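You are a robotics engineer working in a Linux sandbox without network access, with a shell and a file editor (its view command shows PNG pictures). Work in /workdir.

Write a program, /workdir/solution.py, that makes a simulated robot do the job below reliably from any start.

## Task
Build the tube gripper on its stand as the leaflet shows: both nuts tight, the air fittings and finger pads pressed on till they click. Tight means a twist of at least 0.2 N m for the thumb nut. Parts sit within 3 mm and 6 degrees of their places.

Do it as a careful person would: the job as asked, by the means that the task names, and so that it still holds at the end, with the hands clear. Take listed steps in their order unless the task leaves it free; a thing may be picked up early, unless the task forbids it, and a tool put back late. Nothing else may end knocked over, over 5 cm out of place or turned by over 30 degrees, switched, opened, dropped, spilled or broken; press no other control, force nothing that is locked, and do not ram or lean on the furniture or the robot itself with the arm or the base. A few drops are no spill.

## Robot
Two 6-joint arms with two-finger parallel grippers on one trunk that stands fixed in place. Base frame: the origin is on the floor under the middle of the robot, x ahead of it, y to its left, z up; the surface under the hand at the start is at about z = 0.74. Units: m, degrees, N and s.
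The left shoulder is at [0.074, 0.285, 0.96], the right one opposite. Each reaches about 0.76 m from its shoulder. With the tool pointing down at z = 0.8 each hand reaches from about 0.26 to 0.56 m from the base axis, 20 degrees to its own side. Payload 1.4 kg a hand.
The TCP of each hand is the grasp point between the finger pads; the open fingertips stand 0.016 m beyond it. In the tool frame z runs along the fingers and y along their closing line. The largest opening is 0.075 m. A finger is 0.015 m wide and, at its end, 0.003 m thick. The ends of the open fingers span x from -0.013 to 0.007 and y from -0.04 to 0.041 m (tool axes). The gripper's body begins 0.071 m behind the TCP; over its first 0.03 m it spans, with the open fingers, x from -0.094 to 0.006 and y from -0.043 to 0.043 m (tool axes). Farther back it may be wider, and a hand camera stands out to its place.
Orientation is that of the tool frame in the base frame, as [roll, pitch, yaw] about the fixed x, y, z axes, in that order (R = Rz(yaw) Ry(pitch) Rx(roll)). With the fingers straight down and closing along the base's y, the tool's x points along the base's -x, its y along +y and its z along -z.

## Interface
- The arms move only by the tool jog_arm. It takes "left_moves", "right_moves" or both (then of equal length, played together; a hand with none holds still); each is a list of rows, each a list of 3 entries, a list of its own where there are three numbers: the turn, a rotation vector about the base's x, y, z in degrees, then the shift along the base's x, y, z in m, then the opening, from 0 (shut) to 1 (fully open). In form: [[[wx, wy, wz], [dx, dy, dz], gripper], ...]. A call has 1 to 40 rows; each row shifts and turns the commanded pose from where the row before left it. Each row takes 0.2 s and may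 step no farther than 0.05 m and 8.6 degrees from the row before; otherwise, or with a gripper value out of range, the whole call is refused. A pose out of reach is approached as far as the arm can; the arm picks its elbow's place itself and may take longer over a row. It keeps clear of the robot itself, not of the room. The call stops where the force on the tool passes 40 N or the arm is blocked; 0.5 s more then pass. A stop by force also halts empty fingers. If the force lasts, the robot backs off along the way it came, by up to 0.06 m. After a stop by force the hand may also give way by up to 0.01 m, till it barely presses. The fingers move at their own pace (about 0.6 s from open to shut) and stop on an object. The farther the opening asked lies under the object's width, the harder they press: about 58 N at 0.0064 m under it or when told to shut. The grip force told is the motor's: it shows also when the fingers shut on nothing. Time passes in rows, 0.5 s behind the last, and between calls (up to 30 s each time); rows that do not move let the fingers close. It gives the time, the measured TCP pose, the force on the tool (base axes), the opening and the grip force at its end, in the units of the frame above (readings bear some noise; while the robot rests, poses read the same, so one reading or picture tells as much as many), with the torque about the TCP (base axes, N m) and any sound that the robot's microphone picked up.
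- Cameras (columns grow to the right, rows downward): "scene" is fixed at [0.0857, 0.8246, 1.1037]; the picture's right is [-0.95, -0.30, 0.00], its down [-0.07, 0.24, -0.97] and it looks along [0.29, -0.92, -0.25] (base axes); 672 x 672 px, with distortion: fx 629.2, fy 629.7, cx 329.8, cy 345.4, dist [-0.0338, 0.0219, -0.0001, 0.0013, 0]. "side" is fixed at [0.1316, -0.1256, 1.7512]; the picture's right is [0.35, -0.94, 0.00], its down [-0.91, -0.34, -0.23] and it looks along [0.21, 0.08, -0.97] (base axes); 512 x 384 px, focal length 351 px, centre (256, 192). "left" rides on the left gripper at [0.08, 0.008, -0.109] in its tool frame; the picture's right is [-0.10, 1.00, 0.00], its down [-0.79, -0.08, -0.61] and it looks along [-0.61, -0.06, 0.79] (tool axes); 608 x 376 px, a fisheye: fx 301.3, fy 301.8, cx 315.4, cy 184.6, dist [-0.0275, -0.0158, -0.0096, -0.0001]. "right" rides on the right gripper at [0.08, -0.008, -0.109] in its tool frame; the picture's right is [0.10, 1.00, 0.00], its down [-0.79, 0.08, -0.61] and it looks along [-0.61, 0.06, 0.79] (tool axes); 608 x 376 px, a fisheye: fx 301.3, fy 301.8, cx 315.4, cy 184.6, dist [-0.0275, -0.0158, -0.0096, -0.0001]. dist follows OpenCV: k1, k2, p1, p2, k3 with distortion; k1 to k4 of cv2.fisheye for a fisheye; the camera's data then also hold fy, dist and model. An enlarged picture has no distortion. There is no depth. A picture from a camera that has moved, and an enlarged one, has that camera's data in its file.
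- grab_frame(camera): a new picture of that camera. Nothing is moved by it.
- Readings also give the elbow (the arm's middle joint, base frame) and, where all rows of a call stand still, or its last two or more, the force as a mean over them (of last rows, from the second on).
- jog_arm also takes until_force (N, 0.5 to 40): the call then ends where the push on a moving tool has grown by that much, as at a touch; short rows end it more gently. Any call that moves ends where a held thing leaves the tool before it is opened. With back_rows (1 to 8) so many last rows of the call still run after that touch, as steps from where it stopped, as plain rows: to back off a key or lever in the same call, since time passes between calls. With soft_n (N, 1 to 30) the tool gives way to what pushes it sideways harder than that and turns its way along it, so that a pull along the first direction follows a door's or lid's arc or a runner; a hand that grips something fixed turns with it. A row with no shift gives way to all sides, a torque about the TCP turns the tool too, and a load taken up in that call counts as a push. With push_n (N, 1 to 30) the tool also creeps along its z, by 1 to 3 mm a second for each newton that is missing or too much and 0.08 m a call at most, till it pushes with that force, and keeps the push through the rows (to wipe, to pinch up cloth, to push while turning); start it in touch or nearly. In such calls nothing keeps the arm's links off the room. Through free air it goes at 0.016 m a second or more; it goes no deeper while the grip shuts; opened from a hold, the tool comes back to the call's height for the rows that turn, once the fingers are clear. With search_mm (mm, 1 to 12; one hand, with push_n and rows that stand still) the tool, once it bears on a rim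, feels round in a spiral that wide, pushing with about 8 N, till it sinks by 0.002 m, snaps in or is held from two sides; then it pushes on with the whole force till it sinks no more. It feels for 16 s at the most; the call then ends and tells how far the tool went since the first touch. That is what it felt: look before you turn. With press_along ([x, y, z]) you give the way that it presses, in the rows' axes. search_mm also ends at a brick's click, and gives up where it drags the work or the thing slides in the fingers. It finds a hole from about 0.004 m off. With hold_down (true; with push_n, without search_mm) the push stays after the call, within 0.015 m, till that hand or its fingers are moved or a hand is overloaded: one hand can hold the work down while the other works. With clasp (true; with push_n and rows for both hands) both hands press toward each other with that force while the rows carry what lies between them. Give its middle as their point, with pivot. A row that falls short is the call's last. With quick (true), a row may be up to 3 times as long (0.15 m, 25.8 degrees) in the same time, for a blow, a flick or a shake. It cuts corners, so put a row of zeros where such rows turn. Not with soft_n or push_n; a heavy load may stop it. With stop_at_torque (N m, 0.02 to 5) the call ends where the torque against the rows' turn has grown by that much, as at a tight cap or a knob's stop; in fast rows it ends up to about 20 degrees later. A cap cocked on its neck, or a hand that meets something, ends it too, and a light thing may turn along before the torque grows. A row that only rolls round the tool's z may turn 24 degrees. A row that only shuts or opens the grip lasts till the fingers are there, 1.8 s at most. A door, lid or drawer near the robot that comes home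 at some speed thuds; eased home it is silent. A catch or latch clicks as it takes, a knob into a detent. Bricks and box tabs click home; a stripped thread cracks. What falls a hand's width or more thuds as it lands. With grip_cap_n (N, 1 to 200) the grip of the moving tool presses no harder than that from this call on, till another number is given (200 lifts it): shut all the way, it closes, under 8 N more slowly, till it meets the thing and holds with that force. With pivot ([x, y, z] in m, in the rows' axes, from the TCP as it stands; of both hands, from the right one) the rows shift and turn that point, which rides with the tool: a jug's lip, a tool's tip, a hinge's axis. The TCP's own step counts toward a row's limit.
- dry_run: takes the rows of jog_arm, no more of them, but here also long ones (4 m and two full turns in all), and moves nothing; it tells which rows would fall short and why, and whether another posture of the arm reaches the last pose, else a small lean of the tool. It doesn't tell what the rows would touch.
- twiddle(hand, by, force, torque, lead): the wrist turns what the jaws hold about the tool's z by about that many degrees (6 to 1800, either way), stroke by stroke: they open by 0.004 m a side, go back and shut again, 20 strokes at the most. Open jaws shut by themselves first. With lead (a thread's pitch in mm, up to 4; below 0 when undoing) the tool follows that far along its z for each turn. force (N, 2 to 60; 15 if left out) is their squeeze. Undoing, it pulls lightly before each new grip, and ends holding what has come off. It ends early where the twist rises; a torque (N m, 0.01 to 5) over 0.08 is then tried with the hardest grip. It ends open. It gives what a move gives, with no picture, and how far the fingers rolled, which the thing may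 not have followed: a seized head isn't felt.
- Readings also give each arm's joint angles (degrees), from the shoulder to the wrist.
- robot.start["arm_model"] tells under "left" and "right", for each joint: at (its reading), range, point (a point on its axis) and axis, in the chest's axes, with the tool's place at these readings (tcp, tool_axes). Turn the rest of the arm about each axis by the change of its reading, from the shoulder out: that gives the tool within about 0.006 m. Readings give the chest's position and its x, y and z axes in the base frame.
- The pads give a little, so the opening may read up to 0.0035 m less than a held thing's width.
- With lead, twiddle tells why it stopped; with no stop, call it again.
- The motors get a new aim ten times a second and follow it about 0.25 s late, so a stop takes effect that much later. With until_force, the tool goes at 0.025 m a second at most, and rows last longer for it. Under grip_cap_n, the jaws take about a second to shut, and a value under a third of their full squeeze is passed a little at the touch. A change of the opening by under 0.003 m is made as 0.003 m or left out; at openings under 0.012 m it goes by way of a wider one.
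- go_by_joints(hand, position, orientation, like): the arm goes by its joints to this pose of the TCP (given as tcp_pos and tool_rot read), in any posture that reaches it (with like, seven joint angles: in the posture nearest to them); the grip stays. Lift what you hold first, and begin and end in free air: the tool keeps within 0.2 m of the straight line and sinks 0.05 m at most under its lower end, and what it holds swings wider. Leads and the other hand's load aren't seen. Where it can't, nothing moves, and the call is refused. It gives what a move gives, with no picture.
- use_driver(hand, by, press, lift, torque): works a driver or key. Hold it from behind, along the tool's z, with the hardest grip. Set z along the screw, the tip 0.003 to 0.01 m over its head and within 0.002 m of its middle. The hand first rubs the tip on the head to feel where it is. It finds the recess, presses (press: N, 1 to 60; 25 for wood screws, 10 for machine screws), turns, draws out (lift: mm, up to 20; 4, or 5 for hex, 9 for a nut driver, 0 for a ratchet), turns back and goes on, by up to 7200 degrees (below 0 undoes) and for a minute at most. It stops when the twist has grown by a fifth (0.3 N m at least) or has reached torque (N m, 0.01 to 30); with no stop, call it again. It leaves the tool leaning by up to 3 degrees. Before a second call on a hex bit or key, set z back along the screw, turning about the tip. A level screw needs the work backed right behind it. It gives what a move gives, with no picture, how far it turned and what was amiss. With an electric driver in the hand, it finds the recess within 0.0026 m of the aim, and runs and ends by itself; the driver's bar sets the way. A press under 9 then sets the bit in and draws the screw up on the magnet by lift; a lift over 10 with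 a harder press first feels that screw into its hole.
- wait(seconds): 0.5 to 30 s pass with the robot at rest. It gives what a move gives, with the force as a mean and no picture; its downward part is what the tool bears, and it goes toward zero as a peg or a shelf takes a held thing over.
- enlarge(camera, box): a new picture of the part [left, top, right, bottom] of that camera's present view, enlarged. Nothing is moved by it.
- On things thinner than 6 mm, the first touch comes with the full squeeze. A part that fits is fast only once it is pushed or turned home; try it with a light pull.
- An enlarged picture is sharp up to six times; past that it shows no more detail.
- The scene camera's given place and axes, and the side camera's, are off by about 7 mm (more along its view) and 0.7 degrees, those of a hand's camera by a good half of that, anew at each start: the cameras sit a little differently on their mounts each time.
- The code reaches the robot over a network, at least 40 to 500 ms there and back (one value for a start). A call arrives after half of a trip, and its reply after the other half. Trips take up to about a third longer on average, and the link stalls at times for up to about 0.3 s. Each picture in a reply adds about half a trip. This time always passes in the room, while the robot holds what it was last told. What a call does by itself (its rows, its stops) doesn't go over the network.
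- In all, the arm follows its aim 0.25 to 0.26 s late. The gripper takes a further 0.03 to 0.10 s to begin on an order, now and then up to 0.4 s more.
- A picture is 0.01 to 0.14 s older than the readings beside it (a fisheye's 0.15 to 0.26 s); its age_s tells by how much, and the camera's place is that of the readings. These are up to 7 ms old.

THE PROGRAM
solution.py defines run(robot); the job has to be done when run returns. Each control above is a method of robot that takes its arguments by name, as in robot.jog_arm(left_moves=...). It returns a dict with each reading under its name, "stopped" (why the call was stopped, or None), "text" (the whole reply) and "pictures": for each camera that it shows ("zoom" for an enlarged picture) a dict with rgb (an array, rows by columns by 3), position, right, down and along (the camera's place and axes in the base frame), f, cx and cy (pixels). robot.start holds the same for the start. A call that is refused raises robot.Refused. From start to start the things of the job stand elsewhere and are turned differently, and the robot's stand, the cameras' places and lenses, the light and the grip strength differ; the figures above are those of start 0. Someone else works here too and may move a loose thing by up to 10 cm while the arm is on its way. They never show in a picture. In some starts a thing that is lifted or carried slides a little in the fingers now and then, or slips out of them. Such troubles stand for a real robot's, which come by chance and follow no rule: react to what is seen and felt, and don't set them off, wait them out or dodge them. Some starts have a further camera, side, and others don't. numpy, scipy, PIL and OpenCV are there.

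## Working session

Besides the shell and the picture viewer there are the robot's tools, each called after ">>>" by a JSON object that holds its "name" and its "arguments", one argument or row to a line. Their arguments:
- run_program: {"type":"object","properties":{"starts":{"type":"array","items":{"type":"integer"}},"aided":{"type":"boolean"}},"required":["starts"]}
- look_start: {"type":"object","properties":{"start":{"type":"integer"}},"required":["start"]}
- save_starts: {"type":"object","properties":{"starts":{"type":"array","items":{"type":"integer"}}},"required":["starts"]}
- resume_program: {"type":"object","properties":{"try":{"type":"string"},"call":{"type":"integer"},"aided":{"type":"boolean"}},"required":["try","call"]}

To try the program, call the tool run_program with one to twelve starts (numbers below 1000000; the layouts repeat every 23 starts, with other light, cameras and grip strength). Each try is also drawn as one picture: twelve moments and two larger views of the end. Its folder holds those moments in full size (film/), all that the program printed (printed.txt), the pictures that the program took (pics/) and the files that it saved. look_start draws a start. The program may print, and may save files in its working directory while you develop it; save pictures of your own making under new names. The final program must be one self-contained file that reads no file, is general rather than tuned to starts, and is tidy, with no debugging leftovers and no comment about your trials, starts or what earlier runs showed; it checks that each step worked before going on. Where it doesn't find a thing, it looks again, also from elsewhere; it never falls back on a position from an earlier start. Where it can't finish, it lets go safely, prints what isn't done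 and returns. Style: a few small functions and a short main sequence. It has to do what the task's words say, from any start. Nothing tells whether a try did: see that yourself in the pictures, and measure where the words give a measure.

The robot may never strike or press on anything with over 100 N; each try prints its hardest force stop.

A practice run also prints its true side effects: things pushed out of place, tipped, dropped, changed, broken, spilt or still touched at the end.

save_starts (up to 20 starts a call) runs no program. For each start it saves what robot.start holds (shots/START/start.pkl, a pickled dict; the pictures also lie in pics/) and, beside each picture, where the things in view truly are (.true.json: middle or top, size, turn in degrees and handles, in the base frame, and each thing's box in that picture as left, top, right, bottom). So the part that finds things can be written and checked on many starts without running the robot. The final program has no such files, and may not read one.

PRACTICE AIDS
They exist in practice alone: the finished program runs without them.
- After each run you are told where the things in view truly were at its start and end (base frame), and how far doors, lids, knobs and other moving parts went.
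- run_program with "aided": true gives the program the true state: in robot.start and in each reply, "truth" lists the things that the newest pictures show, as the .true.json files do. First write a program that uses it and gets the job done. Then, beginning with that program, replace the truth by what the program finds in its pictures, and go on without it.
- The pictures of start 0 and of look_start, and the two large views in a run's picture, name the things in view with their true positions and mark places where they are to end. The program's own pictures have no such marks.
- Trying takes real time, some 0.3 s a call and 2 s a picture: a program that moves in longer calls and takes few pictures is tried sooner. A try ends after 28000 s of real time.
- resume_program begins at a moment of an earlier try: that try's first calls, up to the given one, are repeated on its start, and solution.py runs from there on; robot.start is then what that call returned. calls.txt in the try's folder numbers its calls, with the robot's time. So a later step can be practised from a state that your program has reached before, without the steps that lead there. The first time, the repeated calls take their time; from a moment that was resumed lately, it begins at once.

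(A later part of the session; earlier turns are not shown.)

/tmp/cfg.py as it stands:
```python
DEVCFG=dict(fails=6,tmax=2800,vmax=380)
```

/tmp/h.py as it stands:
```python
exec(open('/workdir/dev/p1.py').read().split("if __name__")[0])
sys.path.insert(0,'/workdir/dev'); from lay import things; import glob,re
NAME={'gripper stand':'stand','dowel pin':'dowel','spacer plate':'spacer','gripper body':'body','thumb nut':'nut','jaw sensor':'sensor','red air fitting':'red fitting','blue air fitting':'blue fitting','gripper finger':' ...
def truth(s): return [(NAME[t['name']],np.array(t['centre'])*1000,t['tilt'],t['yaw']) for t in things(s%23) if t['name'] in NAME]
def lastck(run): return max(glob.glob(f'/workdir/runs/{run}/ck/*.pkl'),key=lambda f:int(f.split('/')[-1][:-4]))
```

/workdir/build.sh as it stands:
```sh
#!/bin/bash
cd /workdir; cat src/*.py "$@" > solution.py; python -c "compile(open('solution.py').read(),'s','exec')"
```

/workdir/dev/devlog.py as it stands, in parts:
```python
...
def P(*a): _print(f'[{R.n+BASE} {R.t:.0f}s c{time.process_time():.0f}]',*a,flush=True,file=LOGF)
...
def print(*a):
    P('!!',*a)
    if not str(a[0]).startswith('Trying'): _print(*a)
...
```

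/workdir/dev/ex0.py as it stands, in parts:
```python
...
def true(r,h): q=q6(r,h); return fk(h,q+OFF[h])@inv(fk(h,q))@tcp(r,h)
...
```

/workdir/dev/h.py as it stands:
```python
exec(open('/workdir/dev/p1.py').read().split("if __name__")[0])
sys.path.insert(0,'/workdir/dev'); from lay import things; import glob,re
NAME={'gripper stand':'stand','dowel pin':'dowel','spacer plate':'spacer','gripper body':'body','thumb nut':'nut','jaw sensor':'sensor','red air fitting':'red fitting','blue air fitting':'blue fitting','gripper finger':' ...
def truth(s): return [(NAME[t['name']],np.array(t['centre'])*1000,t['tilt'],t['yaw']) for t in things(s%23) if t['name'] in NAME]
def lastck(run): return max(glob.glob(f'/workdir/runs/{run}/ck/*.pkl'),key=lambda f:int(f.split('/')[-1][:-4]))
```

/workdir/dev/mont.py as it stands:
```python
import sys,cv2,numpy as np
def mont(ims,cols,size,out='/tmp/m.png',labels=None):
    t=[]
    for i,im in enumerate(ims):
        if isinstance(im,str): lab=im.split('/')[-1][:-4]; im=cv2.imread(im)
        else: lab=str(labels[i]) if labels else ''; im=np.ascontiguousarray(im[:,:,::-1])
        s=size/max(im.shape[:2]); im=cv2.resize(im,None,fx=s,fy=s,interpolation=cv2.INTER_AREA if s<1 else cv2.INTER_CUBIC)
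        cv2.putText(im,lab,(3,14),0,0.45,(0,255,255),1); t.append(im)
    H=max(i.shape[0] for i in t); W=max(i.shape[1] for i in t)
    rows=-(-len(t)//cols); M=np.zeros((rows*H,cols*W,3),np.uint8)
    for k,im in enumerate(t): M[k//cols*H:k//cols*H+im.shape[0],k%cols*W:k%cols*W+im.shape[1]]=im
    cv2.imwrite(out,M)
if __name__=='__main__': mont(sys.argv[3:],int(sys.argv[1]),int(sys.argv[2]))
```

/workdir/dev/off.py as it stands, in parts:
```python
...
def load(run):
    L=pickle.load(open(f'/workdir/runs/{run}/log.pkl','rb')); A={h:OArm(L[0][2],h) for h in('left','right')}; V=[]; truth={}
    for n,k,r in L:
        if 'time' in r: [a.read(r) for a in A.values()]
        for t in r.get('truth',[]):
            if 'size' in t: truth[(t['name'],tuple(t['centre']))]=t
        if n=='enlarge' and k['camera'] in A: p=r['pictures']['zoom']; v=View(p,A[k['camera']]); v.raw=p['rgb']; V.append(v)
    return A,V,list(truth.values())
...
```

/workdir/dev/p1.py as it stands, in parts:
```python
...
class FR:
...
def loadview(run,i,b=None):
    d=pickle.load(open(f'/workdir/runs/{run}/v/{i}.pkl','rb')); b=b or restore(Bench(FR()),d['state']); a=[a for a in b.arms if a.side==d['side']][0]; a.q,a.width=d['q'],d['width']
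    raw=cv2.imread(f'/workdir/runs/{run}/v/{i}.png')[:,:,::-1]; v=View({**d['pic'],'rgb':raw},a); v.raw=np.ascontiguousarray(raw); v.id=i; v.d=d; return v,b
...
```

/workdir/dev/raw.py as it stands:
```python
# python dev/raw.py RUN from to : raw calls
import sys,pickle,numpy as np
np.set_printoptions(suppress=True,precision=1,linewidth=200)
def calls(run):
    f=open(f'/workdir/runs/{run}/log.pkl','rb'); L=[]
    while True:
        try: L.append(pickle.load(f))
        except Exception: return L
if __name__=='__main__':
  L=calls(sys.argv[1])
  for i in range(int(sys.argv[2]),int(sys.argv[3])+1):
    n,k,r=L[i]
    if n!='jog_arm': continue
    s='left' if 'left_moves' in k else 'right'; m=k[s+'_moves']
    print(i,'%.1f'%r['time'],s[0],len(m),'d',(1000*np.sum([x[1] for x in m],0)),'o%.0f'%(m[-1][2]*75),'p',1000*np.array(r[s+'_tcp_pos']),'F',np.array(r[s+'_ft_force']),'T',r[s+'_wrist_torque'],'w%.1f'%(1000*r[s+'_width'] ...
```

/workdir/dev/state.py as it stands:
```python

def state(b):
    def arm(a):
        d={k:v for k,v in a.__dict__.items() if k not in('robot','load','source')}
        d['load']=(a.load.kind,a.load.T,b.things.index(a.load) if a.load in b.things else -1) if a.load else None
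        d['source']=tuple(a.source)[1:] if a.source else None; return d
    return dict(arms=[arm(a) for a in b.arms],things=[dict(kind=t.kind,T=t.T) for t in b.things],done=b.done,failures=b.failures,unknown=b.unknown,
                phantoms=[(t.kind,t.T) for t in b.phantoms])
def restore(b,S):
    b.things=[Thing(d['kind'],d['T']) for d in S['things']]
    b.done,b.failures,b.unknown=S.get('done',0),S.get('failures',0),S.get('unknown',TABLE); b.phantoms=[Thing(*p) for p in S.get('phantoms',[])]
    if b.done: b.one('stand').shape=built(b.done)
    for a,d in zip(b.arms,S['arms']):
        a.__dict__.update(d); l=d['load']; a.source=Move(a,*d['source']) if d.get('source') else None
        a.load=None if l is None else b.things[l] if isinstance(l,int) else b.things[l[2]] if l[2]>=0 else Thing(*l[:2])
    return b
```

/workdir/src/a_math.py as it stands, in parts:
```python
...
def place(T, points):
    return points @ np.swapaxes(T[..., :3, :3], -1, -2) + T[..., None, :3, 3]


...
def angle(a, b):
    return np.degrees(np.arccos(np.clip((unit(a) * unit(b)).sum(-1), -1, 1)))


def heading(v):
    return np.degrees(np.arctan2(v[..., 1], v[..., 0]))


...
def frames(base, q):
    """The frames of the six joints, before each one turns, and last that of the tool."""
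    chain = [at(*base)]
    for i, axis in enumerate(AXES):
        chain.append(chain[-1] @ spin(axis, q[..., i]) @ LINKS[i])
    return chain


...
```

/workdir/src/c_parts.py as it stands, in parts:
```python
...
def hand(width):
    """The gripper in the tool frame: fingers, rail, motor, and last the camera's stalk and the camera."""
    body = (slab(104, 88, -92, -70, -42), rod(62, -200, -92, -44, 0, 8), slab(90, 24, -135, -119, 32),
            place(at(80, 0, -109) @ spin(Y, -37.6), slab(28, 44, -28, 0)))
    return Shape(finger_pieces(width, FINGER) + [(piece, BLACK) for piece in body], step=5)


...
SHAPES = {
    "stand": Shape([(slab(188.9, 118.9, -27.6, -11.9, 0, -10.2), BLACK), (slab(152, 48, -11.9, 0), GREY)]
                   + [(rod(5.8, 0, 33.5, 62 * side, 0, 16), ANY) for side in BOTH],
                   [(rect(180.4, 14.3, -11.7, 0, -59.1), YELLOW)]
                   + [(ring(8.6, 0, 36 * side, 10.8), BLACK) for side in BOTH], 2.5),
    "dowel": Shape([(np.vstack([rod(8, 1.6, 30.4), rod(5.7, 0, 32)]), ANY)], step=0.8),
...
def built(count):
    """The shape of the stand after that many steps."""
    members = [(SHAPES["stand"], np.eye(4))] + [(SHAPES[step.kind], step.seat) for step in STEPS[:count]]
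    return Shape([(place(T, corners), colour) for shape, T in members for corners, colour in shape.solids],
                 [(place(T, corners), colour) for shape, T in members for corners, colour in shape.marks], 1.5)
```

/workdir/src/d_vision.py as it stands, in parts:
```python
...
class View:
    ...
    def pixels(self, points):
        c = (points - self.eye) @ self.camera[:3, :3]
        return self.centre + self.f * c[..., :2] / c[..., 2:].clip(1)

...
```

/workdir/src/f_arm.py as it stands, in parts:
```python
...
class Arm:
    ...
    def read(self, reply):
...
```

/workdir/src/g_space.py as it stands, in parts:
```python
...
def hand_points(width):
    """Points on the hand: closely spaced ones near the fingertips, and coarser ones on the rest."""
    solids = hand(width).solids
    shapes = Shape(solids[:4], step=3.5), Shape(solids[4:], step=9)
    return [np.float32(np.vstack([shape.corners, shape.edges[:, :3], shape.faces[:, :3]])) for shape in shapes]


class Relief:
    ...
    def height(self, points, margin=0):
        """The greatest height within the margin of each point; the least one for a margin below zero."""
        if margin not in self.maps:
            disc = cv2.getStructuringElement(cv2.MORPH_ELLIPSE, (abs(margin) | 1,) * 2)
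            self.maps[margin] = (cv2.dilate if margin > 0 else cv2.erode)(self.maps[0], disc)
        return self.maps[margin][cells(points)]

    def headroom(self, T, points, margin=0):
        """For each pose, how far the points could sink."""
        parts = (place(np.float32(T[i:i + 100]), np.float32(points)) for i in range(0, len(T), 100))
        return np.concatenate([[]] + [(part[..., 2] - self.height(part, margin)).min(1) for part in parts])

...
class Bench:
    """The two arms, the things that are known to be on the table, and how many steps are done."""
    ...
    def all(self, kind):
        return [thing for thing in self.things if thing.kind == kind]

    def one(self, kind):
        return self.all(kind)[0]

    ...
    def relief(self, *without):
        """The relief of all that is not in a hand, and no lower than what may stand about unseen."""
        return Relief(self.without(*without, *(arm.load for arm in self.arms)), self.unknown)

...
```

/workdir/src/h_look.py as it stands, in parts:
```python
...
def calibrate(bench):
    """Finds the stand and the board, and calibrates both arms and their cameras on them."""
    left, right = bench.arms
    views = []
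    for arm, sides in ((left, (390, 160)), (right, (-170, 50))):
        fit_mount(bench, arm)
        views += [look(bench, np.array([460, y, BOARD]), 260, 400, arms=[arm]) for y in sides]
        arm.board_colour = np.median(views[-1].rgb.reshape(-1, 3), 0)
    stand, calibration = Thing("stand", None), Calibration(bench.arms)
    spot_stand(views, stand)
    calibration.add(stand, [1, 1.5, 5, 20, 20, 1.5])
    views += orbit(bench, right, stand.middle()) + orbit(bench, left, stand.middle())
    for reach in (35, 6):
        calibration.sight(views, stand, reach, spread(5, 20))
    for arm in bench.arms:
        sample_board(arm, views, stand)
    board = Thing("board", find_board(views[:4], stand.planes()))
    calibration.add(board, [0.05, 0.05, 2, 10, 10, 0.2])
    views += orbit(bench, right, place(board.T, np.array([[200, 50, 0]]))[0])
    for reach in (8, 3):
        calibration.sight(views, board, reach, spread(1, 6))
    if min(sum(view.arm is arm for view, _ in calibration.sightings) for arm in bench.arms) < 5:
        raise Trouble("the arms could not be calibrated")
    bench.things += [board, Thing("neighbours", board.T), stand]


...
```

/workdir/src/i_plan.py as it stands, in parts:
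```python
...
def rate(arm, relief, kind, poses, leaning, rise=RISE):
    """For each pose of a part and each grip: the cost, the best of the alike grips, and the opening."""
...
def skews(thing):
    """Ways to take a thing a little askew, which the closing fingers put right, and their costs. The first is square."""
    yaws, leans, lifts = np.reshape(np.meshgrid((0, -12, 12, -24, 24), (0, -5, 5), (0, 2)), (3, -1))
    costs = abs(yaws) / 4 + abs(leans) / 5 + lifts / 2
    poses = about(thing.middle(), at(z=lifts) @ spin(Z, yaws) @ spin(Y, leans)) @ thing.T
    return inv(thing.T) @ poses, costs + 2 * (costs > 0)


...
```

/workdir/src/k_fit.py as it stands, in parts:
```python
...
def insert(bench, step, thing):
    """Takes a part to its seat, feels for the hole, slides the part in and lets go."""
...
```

```bash
cd /workdir; ls shots/2/pics runs/037_start25/film | head -30; python - <<'E'
exec(open('/workdir/dev/h.py').read())
import json
for f in sorted(glob.glob('/workdir/shots/2/pics/*.true.json'))[:1]:
    d=json.load(open(f)); d=d if isinstance(d,list) else d.get('things',d)
    for t in d:
        if t['name'] not in NAME: print({k:t[k] for k in t if k in('name','centre','middle','top','size')})
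v,b=loadview('037_start25',149); T=b.one('board').T; print(T[:3,3],heading(T[:3,0]))
from raw import calls
L=calls('037_start25')
for j in (848,):
    r=L[j][2]; print(r['left_tcp_pos'],r['left_elbow'],r['right_elbow'],r['right_joint angles'])
print(np.array(frames(v.arm.base,v.q))[:,:3,3].round())
E
rm -f /tmp/m.png; python dev/mont.py 2 640 shots/2/pics/000_scene.png runs/037_start25/film/$(ls runs/037_start25/film | sed -n 10p)
```

```text
runs/037_start25/film:
00_0s.png
01_52s.png
02_107s.png
03_203s.png
04_325s.png
05_512s.png
06_708s.png
07_975s.png
08_1206s.png
09_1484s.png
10_1737s.png
11_2111s.png

shots/2/pics:
000_left.json
000_left.png
000_left.true.json
000_right.json
000_right.png
000_right.true.json
000_scene.json
000_scene.png
000_scene.true.json
000_side.json
000_side.png
000_side.true.json
{'name': 'beige kit board', 'centre': [0.387, 0.218, 0.752], 'size': [0.6, 0.32, 0.025]}
[384.68 219.44 749.97] -88.67413001820354
[0.2052, 0.4709, 1.0093] [0.0371, 0.2732, 1.2181] [0.2242, -0.2567, 1.177] [14.8, 34.6, 0.0, 117.8, 5.9, 43.5, 110.1]
[[  60. -300.  960.]
 [  79. -295.  960.]
 [ 224. -257. 1177.]
 [ 386. -214.  988.]
 [ 412. -207.  919.]
 [ 412. -207.  919.]
 [ 418.  -51.  847.]]
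```

View /tmp/m.png

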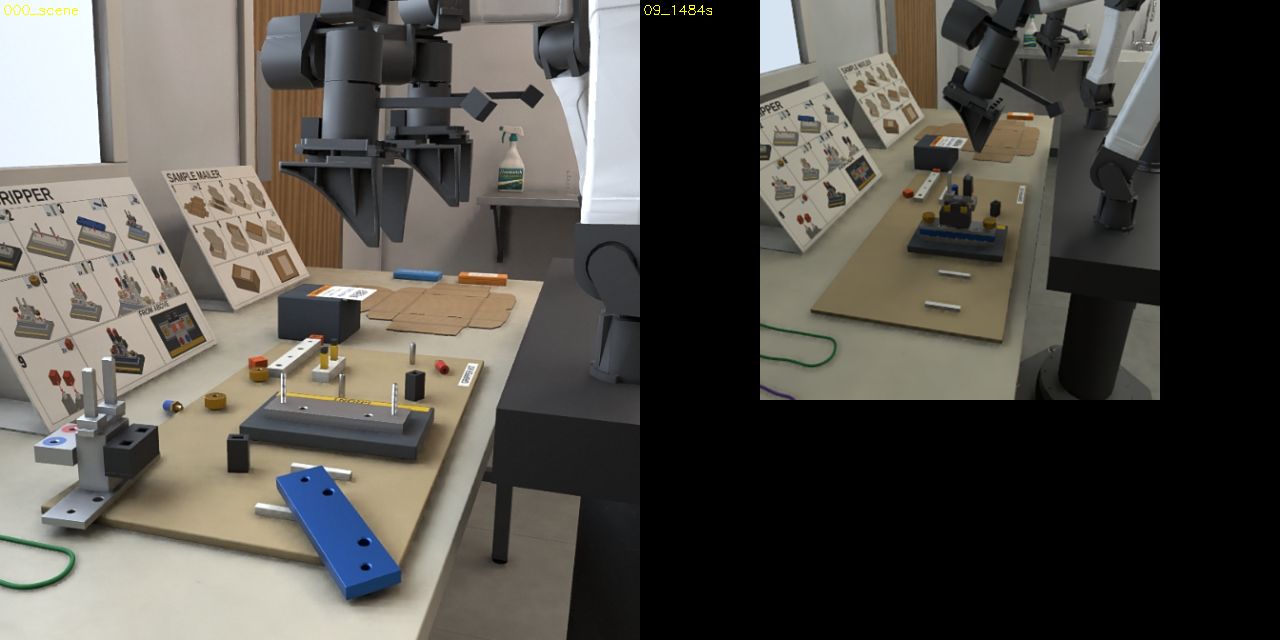

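```bash
cd /workdir; cat > /tmp/t5.py <<'E'
exec(open('/workdir/dev/h.py').read())
ims=[]
for s in (25,1,4,5,6,11,15,17):
    run=f'037_start{s}'; b=restore(Bench(FR()),pickle.load(open(sorted(glob.glob(f'/workdir/runs/{run}/ck/*.pkl'),key=lambda f:int(f.split('/')[-1][:-4]))[0],'rb')))
    if not b.all('board'): b=loadview(run,40)[1]
    T=b.one('board').T; c=place(T,np.array([[400,140,40.]]))[0]; best=None
    for i in range(2,32):
        v,_=loadview(run,i,b); d=norm(v.pixels(c[None])[0]/v.rgb.shape[1::-1]-0.5)-0.004*angle(v.eye-c,Z)
        if (c-v.eye)@v.camera[:3,2]>50 and (best is None or d<best[0]): best=d,v
    v=best[1]; im=v.raw.copy(); P=v.pixels(place(T,SHAPES['neighbours'].solids[0][0])).astype(int); C=SHAPES['neighbours'].solids[0][0]
    for i in range(8):
        for j in range(i):
            if (C[i]!=C[j]).sum()==1: cv2.line(im,tuple(P[i].tolist()),tuple(P[j].tolist()),(0,255,0),1)
    im=cv2.resize(im,(380,380)); cv2.putText(im,f'{s}:{v.id}',(2,14),0,0.5,(255,255,0)); ims.append(im)
cv2.imwrite('/tmp/m.png',np.vstack([np.hstack(ims[:4]),np.hstack(ims[4:])])[:,:,::-1])
v,b=loadview('037_start25',149); T=v.tool; print(place(inv(b.one('board').T)@T,hand(19).solids[8][0]).round())
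E
python /tmp/t5.py
```

```text
[[404. -21.  82.]
 [337. -27. 162.]
 [339.  60. 170.]
 [406.  66.  90.]
 [387. -20.  68.]
 [321. -26. 148.]
 [322.  62. 155.]
 [389.  68.  76.]]
```

View /tmp/m.png

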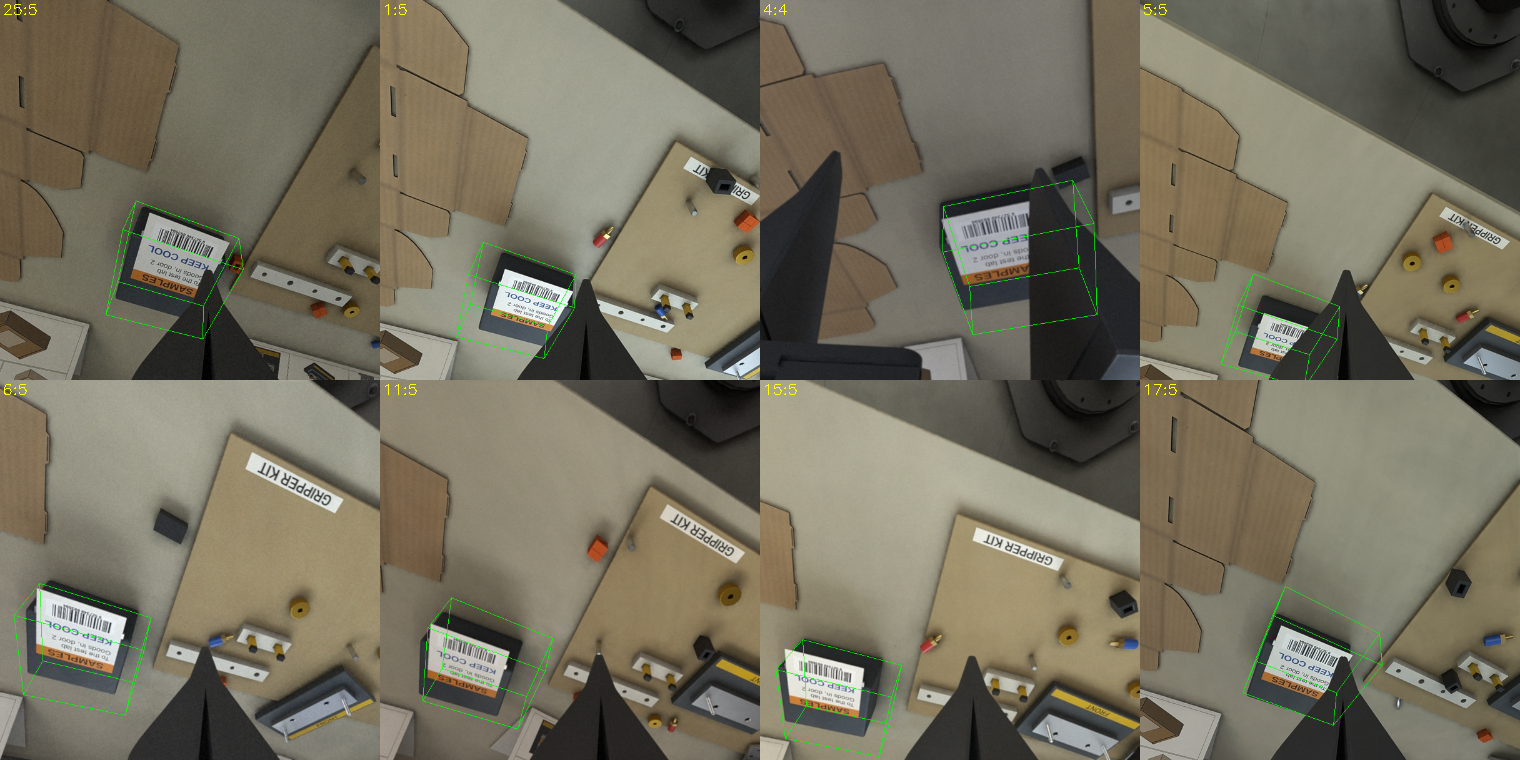

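```bash
cd /workdir; cat > /tmp/t6.py <<'E'
exec(open('/workdir/dev/h.py').read())
from raw import calls
v,b=loadview('037_start11',118); t=b.one('red fitting'); S=b.one('stand'); print(S.T[:3,3],heading(S.T[:3,0]))
def best(b,t):
    ask,dear=skews(t); r=b.relief(t); c=np.hstack([rate(a,r,t.kind,t.T@ask,50)[0] for a in b.arms]); return c[0].min().round(1),(c+dear[:,None]).min().round(1)
for n in (8,4,0):
    S.shape=built(n); print(n,best(b,t))
b.things=[x for x in b.things if x.kind in('board','robot','neighbours') or x is t]; print('alone',best(b,t))
v,b=loadview('037_start1',228); a=v.arm; L=calls('037_start1'); S=b.one('stand'); print(S.T[:3,3],heading(S.T[:3,0]))
q0=v.q; a.read(L[1049][2]); q1=a.q; r=b.relief()
for s in np.linspace(0,1.8,10):
    q=q0+s*(q1-q0); F=a.footing@np.array(frames(a.base,q+a.offset)); m=(F[4]@[-65,0,0,1])[:3]
    print(q.round(),F[-1][:3,3].round(),'motor',m.round(),(m[2]-r.height(m,38)).round(),'hand',r.headroom(F[-1:],np.vstack(hand_points(18)),0).round())
for i in (235,237,239):
    pass
E
python /tmp/t6.py;  awk -F'[][ ]' '{n=$2+0} (n>=1092&&n<=1112)' runs/037_start1/log.txt | cut -c1-150; rm -f /tmp/m.png; python dev/mont.py 4 380 runs/037_start1/s/{236,237,238,239}_*
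```

```text
[514. 142. 783.] -90.35426017794926
8 (np.float64(inf), np.float64(17.0))
4 (np.float64(inf), np.float64(16.2))
0 (np.float64(2.2), np.float64(2.2))
alone (np.float64(2.2), np.float64(2.2))
[509.4 276.1 781.7] -159.35322988571306
[-20.  81.  21.  47. -35. -40.] [672. 153. 804.] motor [651.  92. 988.] 238.0 hand [48.]
[-22.  76.  32.  39. -34. -37.] [670. 132. 801.] motor [640.  75. 985.] 223.0 hand [41.]
[-24.  71.  43.  30. -33. -34.] [663. 113. 798.] motor [624.  60. 983.] 220.0 hand [34.]
[-26.  67.  54.  21. -33. -31.] [650.  96. 795.] motor [604.  48. 980.] 218.0 hand [29.]
[-28.  62.  65.  12. -32. -28.] [633.  83. 793.] motor [579.  39. 977.] 212.0 hand [28.]
[-30.  57.  76.   3. -31. -25.] [612.  72. 792.] motor [550.  33. 975.] 210.0 hand [23.]
[-31.  52.  87.  -6. -31. -23.] [587.  65. 791.] motor [518.  32. 974.] 209.0 hand [14.]
[-33.  48.  98. -15. -30. -20.] [559.  61. 792.] motor [483.  34. 973.] 223.0 hand [23.]
[-35.  43. 109. -23. -30. -17.] [528.  61. 794.] motor [445.  41. 973.] 223.0 hand [5.]
[-37.  38. 120. -32. -29. -14.] [495.  65. 798.] motor [405.  51. 974.] 208.0 hand [19.]
[1092 2013s c270]    hold pad v 234 sup 0.76 col 0.98 turn [-0.  -1.3  0.5] shift [-1.4 -0.8  4.4]
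[1095 2021s c271]    fit stand v 235 sup 0.63 col 0.87 turn [-0.1  0.1  0.2] shift [0.8 2.8 0.6]
[1098 2024s c271]    hold pad v 236 sup 0.76 col 0.90 turn [ 0.1 -0.2  0. ] shift [-0.2  0.   0.3]
[1102 2027s c271]    fit stand v 237 sup 0.66 col 0.84 turn [0.  0.  0.1] shift [ 0.2 -0.   0. ]
[1104 2031s c271]     push [-0. -0. -7.] left [ 1. -1. 11.] F [-0.5, -1.9, 11.5] w 19.2
[1107 2034s c271]    hold pad v 238 sup 0.75 col 0.92 turn [-0. -0. -0.] shift [ 0.1  0.2 -0.2]
[1110 2037s c271]    fit stand v 239 sup 0.63 col 0.83 turn [-0.  -0.  -0.1] shift [0.1 0.  0.2]
[1112 2041s c271]     push [-0. -0. -7.] left [-0.3 -0.4  8.6] F [2.4, 0.1, 10.1] w 19.2
```

View /tmp/m.png

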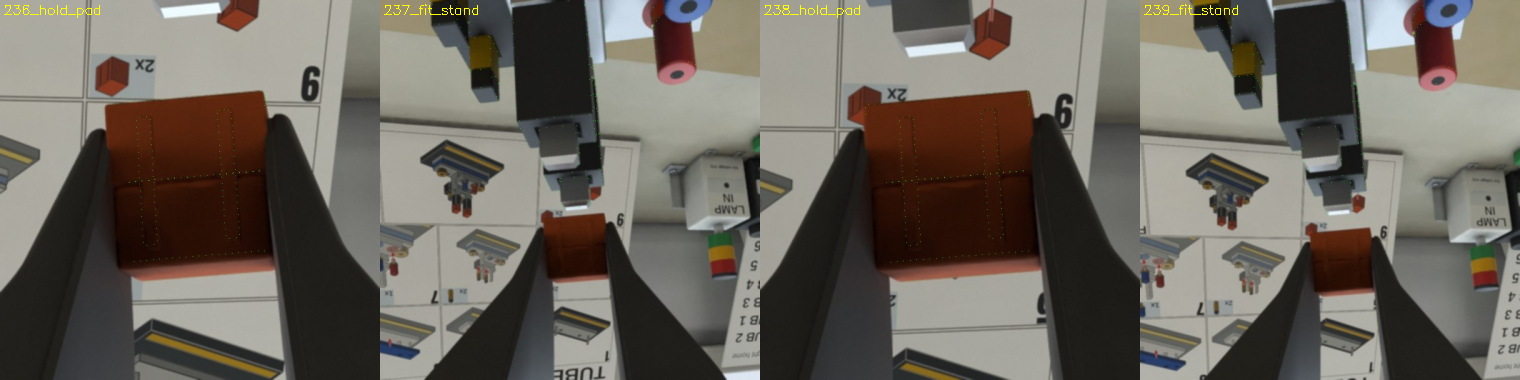

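```bash
cd /workdir; for s in 1 4 5 6 17 19 23 25 35 37; do echo -n "$s: "; grep -E "heard|DONE (pad|red|blue)|- press|sighted (pad|red|blue)" runs/037_start$s/log.txt | sed -E 's/^\[[^]]*\] *//; s/sighted [a-z ]+ \[.* ([-0-9.]+) *\]/h\1/; s/ failures.*/ |/; s/> heard: //; s/DONE //; s/ fitting//' | tr '\n' ' ' | cut -c1-330; echo; done; cat dev/mock.py | head -60
```

```text
1: snap h0.1 red | snap h-0. blue | sighted pad None h0.9 - press snap h0.7 pad | 

4: snap h0.6 red | snap h1.1 blue | snap h-0.2 pad | 

5: snap h0.3 red | snap h1. blue | h0.6 - press snap h0.9 pad | snap h-1. pad | 

6: snap h-0.3 red | snap h0.8 blue | snap h-0.7 pad | snap h-1.5 pad | 

17: snap h0. red | snap h0.1 blue | snap h-0.2 pad | snap h-0.3 pad | 

19: snap h0.2 red | snap h0.5 blue | snap h-0.7 pad | snap h-0.7 pad | 

23: snap h1. red | snap h0.3 blue | snap h-0.8 pad | snap h-1. pad | 

25: snap h0.6 red | snap h0.8 blue | sighted pad None sighted pad None 

35: snap h-0.8 red | snap h-0.4 blue | snap h-0.2 pad | snap h-0.6 pad | 

37: snap h0.9 red | snap h0.6 blue | h0.5 - press h0.5 pad | snap h-0.5 pad | 

# planner-level test on true layouts: python dev/mock.py 0 1 2 ...
exec(open('/workdir/dev/cmp.py').read().split("if __name__=='__main__':\n  for d")[0])
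import traceback
class Mock:
    Refused=type('Refused',(Exception,),{})
    def __init__(s,n):
        s.start=FR(n).start; s.T={k:pose(Rotation.from_euler('xyz',s.start[k+'_tool_rot'],degrees=True).as_rotvec(degrees=True),1000*np.array(s.start[k+'_tcp_pos'])) for k in('left','right')}; s.w={'left':.075,'right':.075}; s.t=0; s.b=None; s.k=0
    def reply(s,heard=None):
        r=dict(stopped=None,heard=heard,text='')
        for k,T in s.T.items(): r.update({k+'_tool_rot':Rotation.from_matrix(T[:3,:3]).as_euler('xyz',degrees=True),k+'_tcp_pos':T[:3,3]/1000,k+'_width':s.w[k],k+'_wrist_torque':[0,0,.1 if s.k%40<30 else .6]})
        return r
    def wait(s,seconds): s.t+=seconds+.3; return s.reply()
    def jog_arm(s,quick=False,**k):
        (n,rows),=k.items(); a=n[:-6]; assert 1<=len(rows)<=40
        for w,d,o in rows:
            assert norm(w)<=8.6*(1+2*quick) and norm(d)<=.05*(1+2*quick) and 0<=o<=1,(w,d,o)
            t=s.T[a]; s.T[a]=pose(np.array(w,float),t[:3,3]+1000*np.array(d))@at(*-t[:3,3])@t
        s.w[a]=max(o*.075,s.hold.get(a,0)); s.t+=.8+.2*len(rows); s.k+=round(o*75)in (16,20); return s.reply()
def build(n):
    r=Mock(n); b=Bench(r); r.hold={}; b.unknown=TABLE
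    for t in things(n):
        c=np.array(t['centre'])*1000
        if 'board' in t['name'] and 'kit' in t['name']: T=at(*c[:2],BOARD)@spin(Z,t['yaw']); b.things+=[Thing('board',T),Thing('neighbours',T)]
    if not b.all('board'):
        ss=[t for t in truth(n) if t[0]=='sensor' and t[2]<3 and abs(t[1][2]-772)<2]; s=min(ss,key=lambda t:t[1][1])
        T=at(*s[1][:2],BOARD)@spin(Z,s[3])@at(-180,-35); b.things+=[Thing('board',T),Thing('neighbours',T)]
    for k,c,tilt,yaw in sorted(truth(n),key=lambda t:t[0]!='stand'):
        if k=='stand': b.things.append(Thing(k,at(*c[:2],781)@spin(Z,yaw)@at(0,10.2,0))); continue
        sh=SHAPES[k]; opts=[spin(Z,yaw)@spin(ax,tilt*sg)@at(*-sh.middle) for ax in((X,) if k in('body',) else (Y,X)) for sg in(1,-1)]
        rel=Relief(b.all('board')); T=min((at(*c)@o for o in opts),key=lambda T:abs(rel.headroom(T[None],sh.edges[:,:3],-4)[0]))
        b.things.append(Thing(k,T))
    for a in b.arms: b.swing(a,a.rest)
    return r,b
OUT=[]
def shoot(self,p,r): self.robot.t+=1.3
Arm.shoot=shoot
fit_stand=lambda *a:None; observe=lambda *a:True; refind_stand=lambda b:setattr(b,'astray',False)
def feel_hold(b,arm): pass
_pick,_plan,_release,_ph,_strokes=pick,plan,release,push_home,strokes
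def pick(b,t,m):
    _d=m.arm.drive
    def d(*c,**k):
        if len(c)==1 and np.ndim(c[0])==0 and c[0]==0: m.arm.robot.hold[m.arm.side]=(m.width-1)/1000
        return _d(*c,**k)
    m.arm.drive=d
    try: return _pick(b,t,m)
    finally: del m.arm.drive
def release(b,a,o):
    a.robot.hold[a.side]=0; t=a.load
    if t: a.read(a.robot.reply()); 
    if t and getattr(a,'target',None) is not None: t.T=a.target
    a.target=None; _release(b,a,o)
_pd=put_down
def put_down(b,m): m.arm.target=m.T; _pd(b,m)
def plan(b,t,*a,**k):
    m=_plan(b,t,*a,**k); OUT.append('%s%.0f/%.0f%s'%(m.arm.side[0],angle((t.T@m.grip)[:3,2],-Z),angle((m.T@m.grip)[:3,2],-Z),('' if m.final else '>')+('~' if abs(m.skew-np.eye(4)).max()>1e-6 else ''))); return m
def push_home(a,m): a.clicks+=1
def strokes(b,s):
    a,g=_strokes(b,s); OUT.append('[%s%d° lean%.0f]'%(a.side[0],3*len(g)-3,angle(g[0][:3,2],-Z))); return a,g
def sighted(b,step):
```

```bash
cd /workdir; n=$(grep -n "\- press" runs/037_start37/log.txt | head -1 | cut -d: -f1); sed -n "$((n-16)),$((n+9))p" runs/037_start37/log.txt | cut -c1-200; grep -n "CHECK step 12" runs/037_start37/log.txt; sed -n '60,90p' dev/mock.py
```

```text
[801 1702s c206] - put_down
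[804 1708s c207]    hold pad v 145 sup 0.69 col 0.83 turn [-0.1 -0.  -0.1] shift [-0.  -0.   0.2]
[807 1712s c207]     push [-0.  -0.  -1.5] left [-1.5 -1.8  2.5] F [1.7, -1.3, 3.4] w 18.0
[810 1716s c207] plan pad [438. 303. 760.] left skew [ 0. -0.  0.] w 20 open 36.0 36.0 tilt 45.0 45.0 q [ 10.  28. 138. -26.  26.  31.] [  -9.   34.   93.   41.   43. -102.] final
[810 1716s c207] - pick
[813 1722s c208]    obs pad v 146 sup 0.86 col 0.96 turn [ 0.5  0.3 -0.5] shift [ 1.7 -5.1  1.1]
[825 1736s c208]    hold pad v 147 sup 0.81 col 0.84 turn [-0.6 -0.7 -0.2] shift [-2.9 -0.2 -2.4]
[828 1742s c209]    fit stand v 149 sup 0.65 col 0.83 turn [ 0.5 -0.6  0.3] shift [-3.3 -1.8  1.3]
[831 1746s c209]    hold pad v 150 sup 0.80 col 0.94 turn [ 0.   0.1 -0. ] shift [ 0.1  0.  -0.2]
[835 1750s c210]    fit stand v 151 sup 0.67 col 0.84 turn [ 0.  -0.1 -0. ] shift [-0.  -0.2  0.3]
[839 1756s c210]     push [-0. -0. -7.] left [0.8 0.5 2.5] F [-0.6, 0.7, 8.5] w 19.6
[840 1758s c210]     push [ -0.  -0. -10.] left [0.7 0.7 3. ] F [-5.4, 0.8, 11.2] w 19.6
[841 1759s c210]     push [-0. -0. -7.] left [0.3 0.3 0. ] F [0.3, 0.0, 6.8] w 19.6
[847 1770s c210]     push_home moved [-0.1  0.1 -1.8]
[852 1779s c210]    fit stand v 152 sup 0.66 col 0.91 turn [-0.4  0.5 -0. ] shift [ 1.7  0.9 -1.4]
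[852 1779s c210] sighted pad [-1.2 -0.6  1.6  0.5  0.9  0.5]
[852 1779s c210] - press
[855 1783s c211]    fit stand v 153 sup 0.65 col 0.89 turn [-0.1 -0.1  0.1] shift [ 0.1  0.8 -0.5]
[859 1789s c211]     push [-0. -0. -3.] left [-2.2 -0.5  3.7] F [-2.4, 0.7, 3.5] w 0.0
[862 1792s c211]     push [-0. -0. -3.] left [-2.5 -0.3  4.4] F [0.0, -1.7, 4.4] w 0.0
[867 1798s c211]     push [-0. -0. -3.] left [-2.9  0.7  4. ] F [-0.9, -0.7, 4.8] w 0.0
[870 1801s c211]     push [-0. -0. -3.] left [-1.5 -0.2  4. ] F [-2.1, 0.0, 4.8] w 0.0
[877 1813s c211]     push_home moved [-0.1  0.6 -0.1]
[881 1817s c211]    fit stand v 154 sup 0.65 col 0.94 turn [-0.  -0.1  0.1] shift [0.9 0.7 0.3]
[881 1817s c212] sighted pad [-1.  -0.5 -0.8  0.6  0.9  0.5]
[881 1817s c212] DONE pad failures 0 145s
247:[787 1672s c202] CHECK step 12 pad 787
def sighted(b,step):
    top=place(b.one('stand').T@step.seat,Z[None]*(SHAPES[step.kind].corners[:,2].max()-6))[0]; look(b,top,50,170+SHAPES[step.kind].radius,0,45)
    return Thing(step.kind,b.one('stand').T@step.seat) if len(b.all(step.kind))<b.wanted(step.kind) else None
def survey(*a,**k): raise Trouble('survey')
def haul(b,side,bearing,poses):
    a,T=haul_grip(b,side,bearing,poses); approach(b,a,T,35,22); b.one('stand').T=poses[-1]; OUT.append('HAUL%s(%d,%d)'%(a.side[0],bearing,10*len(poses)-10)); a.glide(at(z=40)@a.tool(a.goal))
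def print(*a): OUT.append('<'+str(a[0]).replace('Trying again: ','')+'>')
import builtins
if __name__=='__main__':
  for n in map(int,sys.argv[1:]):
    OUT.clear(); t0=time.time()
    try:
        r,b=build(n); OUT.append('awk%.1f'%awkwardness(b,b.one('stand').T)); bring_near(b); OUT.append('awk%.1f'%awkwardness(b,b.one('stand').T))
        for step in STEPS:
            OUT.append('|'+step.kind[:3]); install(b,step)
        stow(b)
    except Trouble as e: OUT.append('FAIL '+str(e))
    except Exception: OUT.append(traceback.format_exc()[-700:])
    o=[x for i,x in enumerate(OUT) if x[0]!='<' or x not in OUT[max(0,i-3):i]]
    builtins.print(n,'%.0fs cpu%.0f'%(r.t,time.time()-t0),' '.join(o)[:900],flush=True)
```

```bash
cd /workdir; python dev/raw.py 037_start37 837 848 | cut -c1-165; python dev/raw.py 037_start37 869 878 | cut -c1-165; echo; python dev/raw.py 037_start1 1176 1206 | cut -c1-165 | awk 'NR<12 || NR>15'; python - <<'E'
import sys; sys.path.insert(0,'/workdir/dev')
from raw import calls
for s in (37,):
    L=calls(f'037_start{s}'); print([(i,r.get('heard')) for i,(n,k,r) in enumerate(L) if r.get('heard')], [(i,n) for i,(n,k,r) in enumerate(L) if 'snap' in r.get('text','')])
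E
```

```text
837 1752.9 l 1 d [-0.2  0.1 -1.1] o0 p [467.3  84.5 930.4] F [-6.9  0.4  0.1] T [0.05, 0.0, 0.03] w18.4  
838 1754.0 l 1 d [ 0.1 -0.6  0.2] o0 p [466.8  83.2 930.5] F [-1.3  0.5  1.1] T [0.02, 0.02, -0.05] w18.4  
839 1756.4 l 8 d [ -9.6  11.9 -48.6] o0 p [467.7  84.6 918.3] F [-0.6  0.7  8.5] T [0.06, 0.07, -0.05] w19.6  
840 1757.6 l 2 d [ -5.2   5.8 -15.4] o0 p [467.3  85.2 917.1] F [-5.4  0.8 11.2] T [0.06, 0.14, 0.05] w19.6  
841 1758.8 l 2 d [ 5.3 -5.8 17.9] o0 p [467.1  84.4 918.5] F [0.3 0.  6.8] T [-0.03, 0.08, -0.05] w19.6  
842 1760.4 l 3 d [ -5.2   5.8 -14.9] o0 p [466.8  84.5 917.2] F [-5.   2.1 10. ] T [-0.15, 0.05, -0.11] w19.6  
843 1762.0 l 4 d [ -7.9   8.3 -19.2] o0 p [466.6  85.1 916.3] F [-1.3 -0.7 14.5] T [-0.02, 0.17, 0.01] w19.6  
844 1763.7 l 4 d [ -8.9   8.9 -18.3] o0 p [465.9  85.1 915.1] F [ 1.   0.5 16.8] T [-0.13, 0.21, -0.06] w19.6  
845 1765.3 l 4 d [ -9.9   9.5 -17.1] o0 p [464.7  85.4 910.8] F [ 1.4 -0.5 19. ] T [-0.18, 0.11, 0.0] w19.6  
846 1767.0 l 4 d [-10.7  10.  -16.1] o0 p [463.5  85.8 909.1] F [-0.4 -0.5 21.5] T [-0.28, 0.1, -0.05] w19.6  
847 1769.9 l 10 d [ 52.1 -54.5 122.2] o0 p [467.6  83.7 919.6] F [2.  0.3 1. ] T [0.11, 0.1, -0.02] w19.6  
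848 1771.5 l 3 d [ 1.2  2.  -0.1] o36 p [467.9  84.1 919.5] F [ 0.4  0.7 -0.1] T [0.0, 0.01, -0.01] w35.6  
869 1800.0 l 1 d [ 0.6 -0.5 -0.9] o0 p [466.3  75.3 944.7] F [-3.   1.3 -0.3] T [-0.04, 0.0, 0.0] w0.0  
870 1801.2 l 2 d [ -4.4   1.9 -15.3] o0 p [464.2  74.9 942.3] F [-2.1  0.   4.8] T [-0.01, 0.06, 0.06] w0.0  
871 1803.0 l 5 d [-11.1   5.1 -23.3] o0 p [463.3  75.1 940.3] F [ 0.5 -1.1 12.8] T [0.04, 0.14, 0.06] w0.0  
872 1804.4 l 3 d [ -6.8   3.2 -12.8] o0 p [463.1  75.1 939.5] F [-0.2  0.  15.6] T [0.01, 0.12, 0.0] w0.0  
873 1805.9 l 3 d [ -7.2   3.4 -12.2] o0 p [462.5  74.8 938.7] F [-3.8  1.9 16.2] T [-0.04, 0.04, -0.02] w0.0  
874 1807.4 l 3 d [ -7.5   3.6 -11.8] o0 p [461.7  73.6 937.5] F [-1.6  1.5 21.6] T [-0.01, 0.15, -0.08] w0.0  
875 1808.8 l 3 d [ -7.8   3.8 -11.3] o0 p [460.1  75.4 935. ] F [-4.   0.6 22.8] T [0.02, 0.03, 0.0] w0.0  
876 1810.2 l 3 d [ -8.1   3.9 -10.9] o0 p [459.4  75.9 930.1] F [-3.4  1.3 25.4] T [-0.02, 0.01, 0.08] w0.0  
877 1812.6 l 8 d [ 52.9 -24.9  92.6] o0 p [464.4  75.3 943. ] F [-0.8 -0.3  3.3] T [0.03, 0.03, 0.03] w0.0  
878 1813.8 l 2 d [-0.1  0.5 30. ] o0 p [465.5  75.7 966.4] F [ 1.2 -0.9 -0.9] T [-0.07, -0.02, 0.01] w0.0  

1176 2137.1 l 1 d [ 0.4  0.3 -0.1] o0 p [518.3 284.4 923.1] F [ 3.4  1.1 -0.2] T [0.04, 0.01, 0.09] w14.6  
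1177 2139.4 l 8 d [-12.7   7.4 -47.4] o0 p [518.1 284.9 910.2] F [-0.9 -1.1  7.4] T [0.01, -0.05, 0.0] w15.1  
1178 2140.6 l 2 d [ -6.4   3.5 -14.9] o0 p [517.9 284.7 909.2] F [ 0.3  1.5 10.3] T [0.07, -0.07, 0.06] w15.1  
1179 2141.8 l 2 d [ 6.5 -3.4 16.6] o0 p [517.9 283.6 910.2] F [-0.7 -1.   5.4] T [-0.01, -0.13, 0.03] w15.3  
1180 2143.1 l 3 d [ -6.3   3.4 -14.5] o0 p [517.7 283.4 909.3] F [-2.6 -0.5  8.4] T [-0.12, -0.18, -0.01] w15.1  
1181 2144.7 l 4 d [ -9.4   4.8 -18.7] o0 p [517.6 284.8 908.1] F [-1.8 -0.5 14. ] T [0.02, -0.21, 0.0] w15.1  
1182 2146.3 l 4 d [-10.3   5.1 -17.7] o0 p [517.2 285.1 907.3] F [-0.2 -1.  18.1] T [-0.03, -0.17, 0.02] w15.1  
1183 2147.9 l 4 d [-11.2   5.2 -16.9] o0 p [516.8 284.7 906.2] F [ 1.1  0.  21.3] T [-0.12, -0.26, 0.04] w15.1  
1184 2149.4 l 4 d [-11.9   5.4 -15.9] o0 p [515.  283.8 904.3] F [-2.7 -1.3 23.8] T [-0.37, -0.39, 0.02] w15.1  
1185 2152.2 l 10 d [ 61.6 -31.6 119. ] o0 p [518.5 282.9 912.6] F [-6.5 -3.2 -1.7] T [-0.04, -0.07, -0.04] w15.3  
1186 2153.8 l 3 d [-1.  -1.8  0.6] o32 p [518.5 283.2 912.8] F [ 0.2 -0.6 -0.2] T [0.01, 0.0, 0.05] w32.2  
1195 2168.4 l 1 d [ 0.   0.3 -0.7] o0 p [517.1 285.6 940.6] F [ 3.7 -0.7  4.3] T [0.03, 0.02, -0.01] w0.0  
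1196 2169.6 l 2 d [ -5.6   0.4 -15.5] o0 p [515.  285.4 938.5] F [0.5 0.1 6.1] T [0.01, 0.0, 0.01] w0.0  
1197 2170.6 l 1 d [ 5.6 -0.4 15.5] o0 p [516.  285.3 940.8] F [ 5.4 -1.   2.3] T [-0.05, 0.11, -0.04] w0.0  
1198 2171.5 l 1 d [ 0.7  0.3 -0.5] o0 p [516.1 285.8 940.6] F [-1.4 -0.9  0.4] T [0.01, 0.02, 0.01] w0.0  
1199 2172.5 l 1 d [ 0.6  0.  -0.4] o0 p [516.5 285.8 940.8] F [-2.7 -0.7 -1.3] T [0.01, 0.03, 0.02] w0.0  snap
1200 2173.7 l 2 d [ -5.7   0.4 -15.5] o0 p [517.1 285.9 939.7] F [ 1.6 -0.2  6.1] T [-0.06, 0.06, -0.01] w0.0  
1201 2175.5 l 5 d [-14.1   0.8 -23.2] o0 p [516.7 285.8 938.6] F [ 2.4 -0.5 13.6] T [-0.08, 0.01, 0.04] w0.0  
1202 2176.8 l 3 d [ -8.7   0.6 -12.6] o0 p [516.3 285.9 937.9] F [-6.7 -0.5 13.7] T [-0.07, -0.1, -0.01] w0.0  
1203 2178.2 l 3 d [ -9.1   0.5 -12. ] o0 p [516.  285.8 937.4] F [-3.  -0.4 17.5] T [-0.08, -0.07, 0.03] w0.0  
1204 2179.6 l 3 d [ -9.4   0.6 -11.4] o0 p [514.8 285.9 935.9] F [-2.6  0.  22.4] T [-0.11, -0.12, 0.02] w0.0  
1205 2181.0 l 3 d [ -9.7   0.5 -10.9] o0 p [513.3 285.  931.4] F [-2.5  0.3 23.4] T [-0.19, -0.15, -0.02] w0.0  
1206 2182.3 l 3 d [-10.    0.6 -10.3] o0 p [512.7 285.6 929.6] F [ 0.8 -0.1 28.6] T [-0.17, -0.14, 0.01] w0.0  
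[(678, 'snap'), (715, 'snap'), (925, 'snap')] [(678, 'jog_arm'), (715, 'jog_arm'), (925, 'jog_arm')]
```

```bash
cd /workdir; sed -n '838,842p' runs/037_start37/calls.txt | cut -c1-140; cat mk.sh; sed -n '1,200p' dev/devlog.py | grep -n "resume" | head; cp solution.py /tmp/sol037.py; cat > solution.py <<'E'
import pickle, numpy as np
def calls(run):
    f=open(f'/workdir/runs/{run}/log.pkl','rb'); L=[]
    while True:
        try: L.append(pickle.load(f))
        except Exception: return L
def show(robot,tag,r):
    g=robot.grab_frame(camera='left'); T={}
    out=[{k:t[k] for k in t if k not in('box','size','name')} for t in g['truth'] if t['name'] in('finger pad','gripper finger') and t['centre'][2]>0.85]
    print(tag,r.get('heard'),g.get('heard'),r['left_ft_force'],out)
def run(robot):
    L=calls('037_start37'); show(robot,'start',robot.start)
    for i in range(839,880):
        n,k,r0=L[i]
        if n=='enlarge': continue
        r=getattr(robot,n)(**k)
        if i in(839,841,843,846,847,848,849,862,870,873,876,877,878): show(robot,i,r)
E
```

```text
838 1754.0 s jog_arm
839 1756.4 s jog_arm
840 1757.6 s jog_arm
841 1758.8 s jog_arm
842 1760.4 s jog_arm
#!/bin/bash
# dev build: ./mk.sh "dict(resume='...',stage=3)" [extra files]
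cd /workdir; echo "DEVCFG=${1:-dict()}" > /tmp/cfg.py; shift; ./build.sh dev/state.py dev/devlog.py /tmp/cfg.py "$@"
112:    if cfg.get('resume'): R.start=pickle.load(open('/workdir/shots/0/start.pkl','rb'))
116:        if cfg.get('resume'):
117:            BASE=int(cfg['resume'].split('/')[-1][:-4]); restore(b,pickle.load(open(cfg['resume'],'rb')))
```

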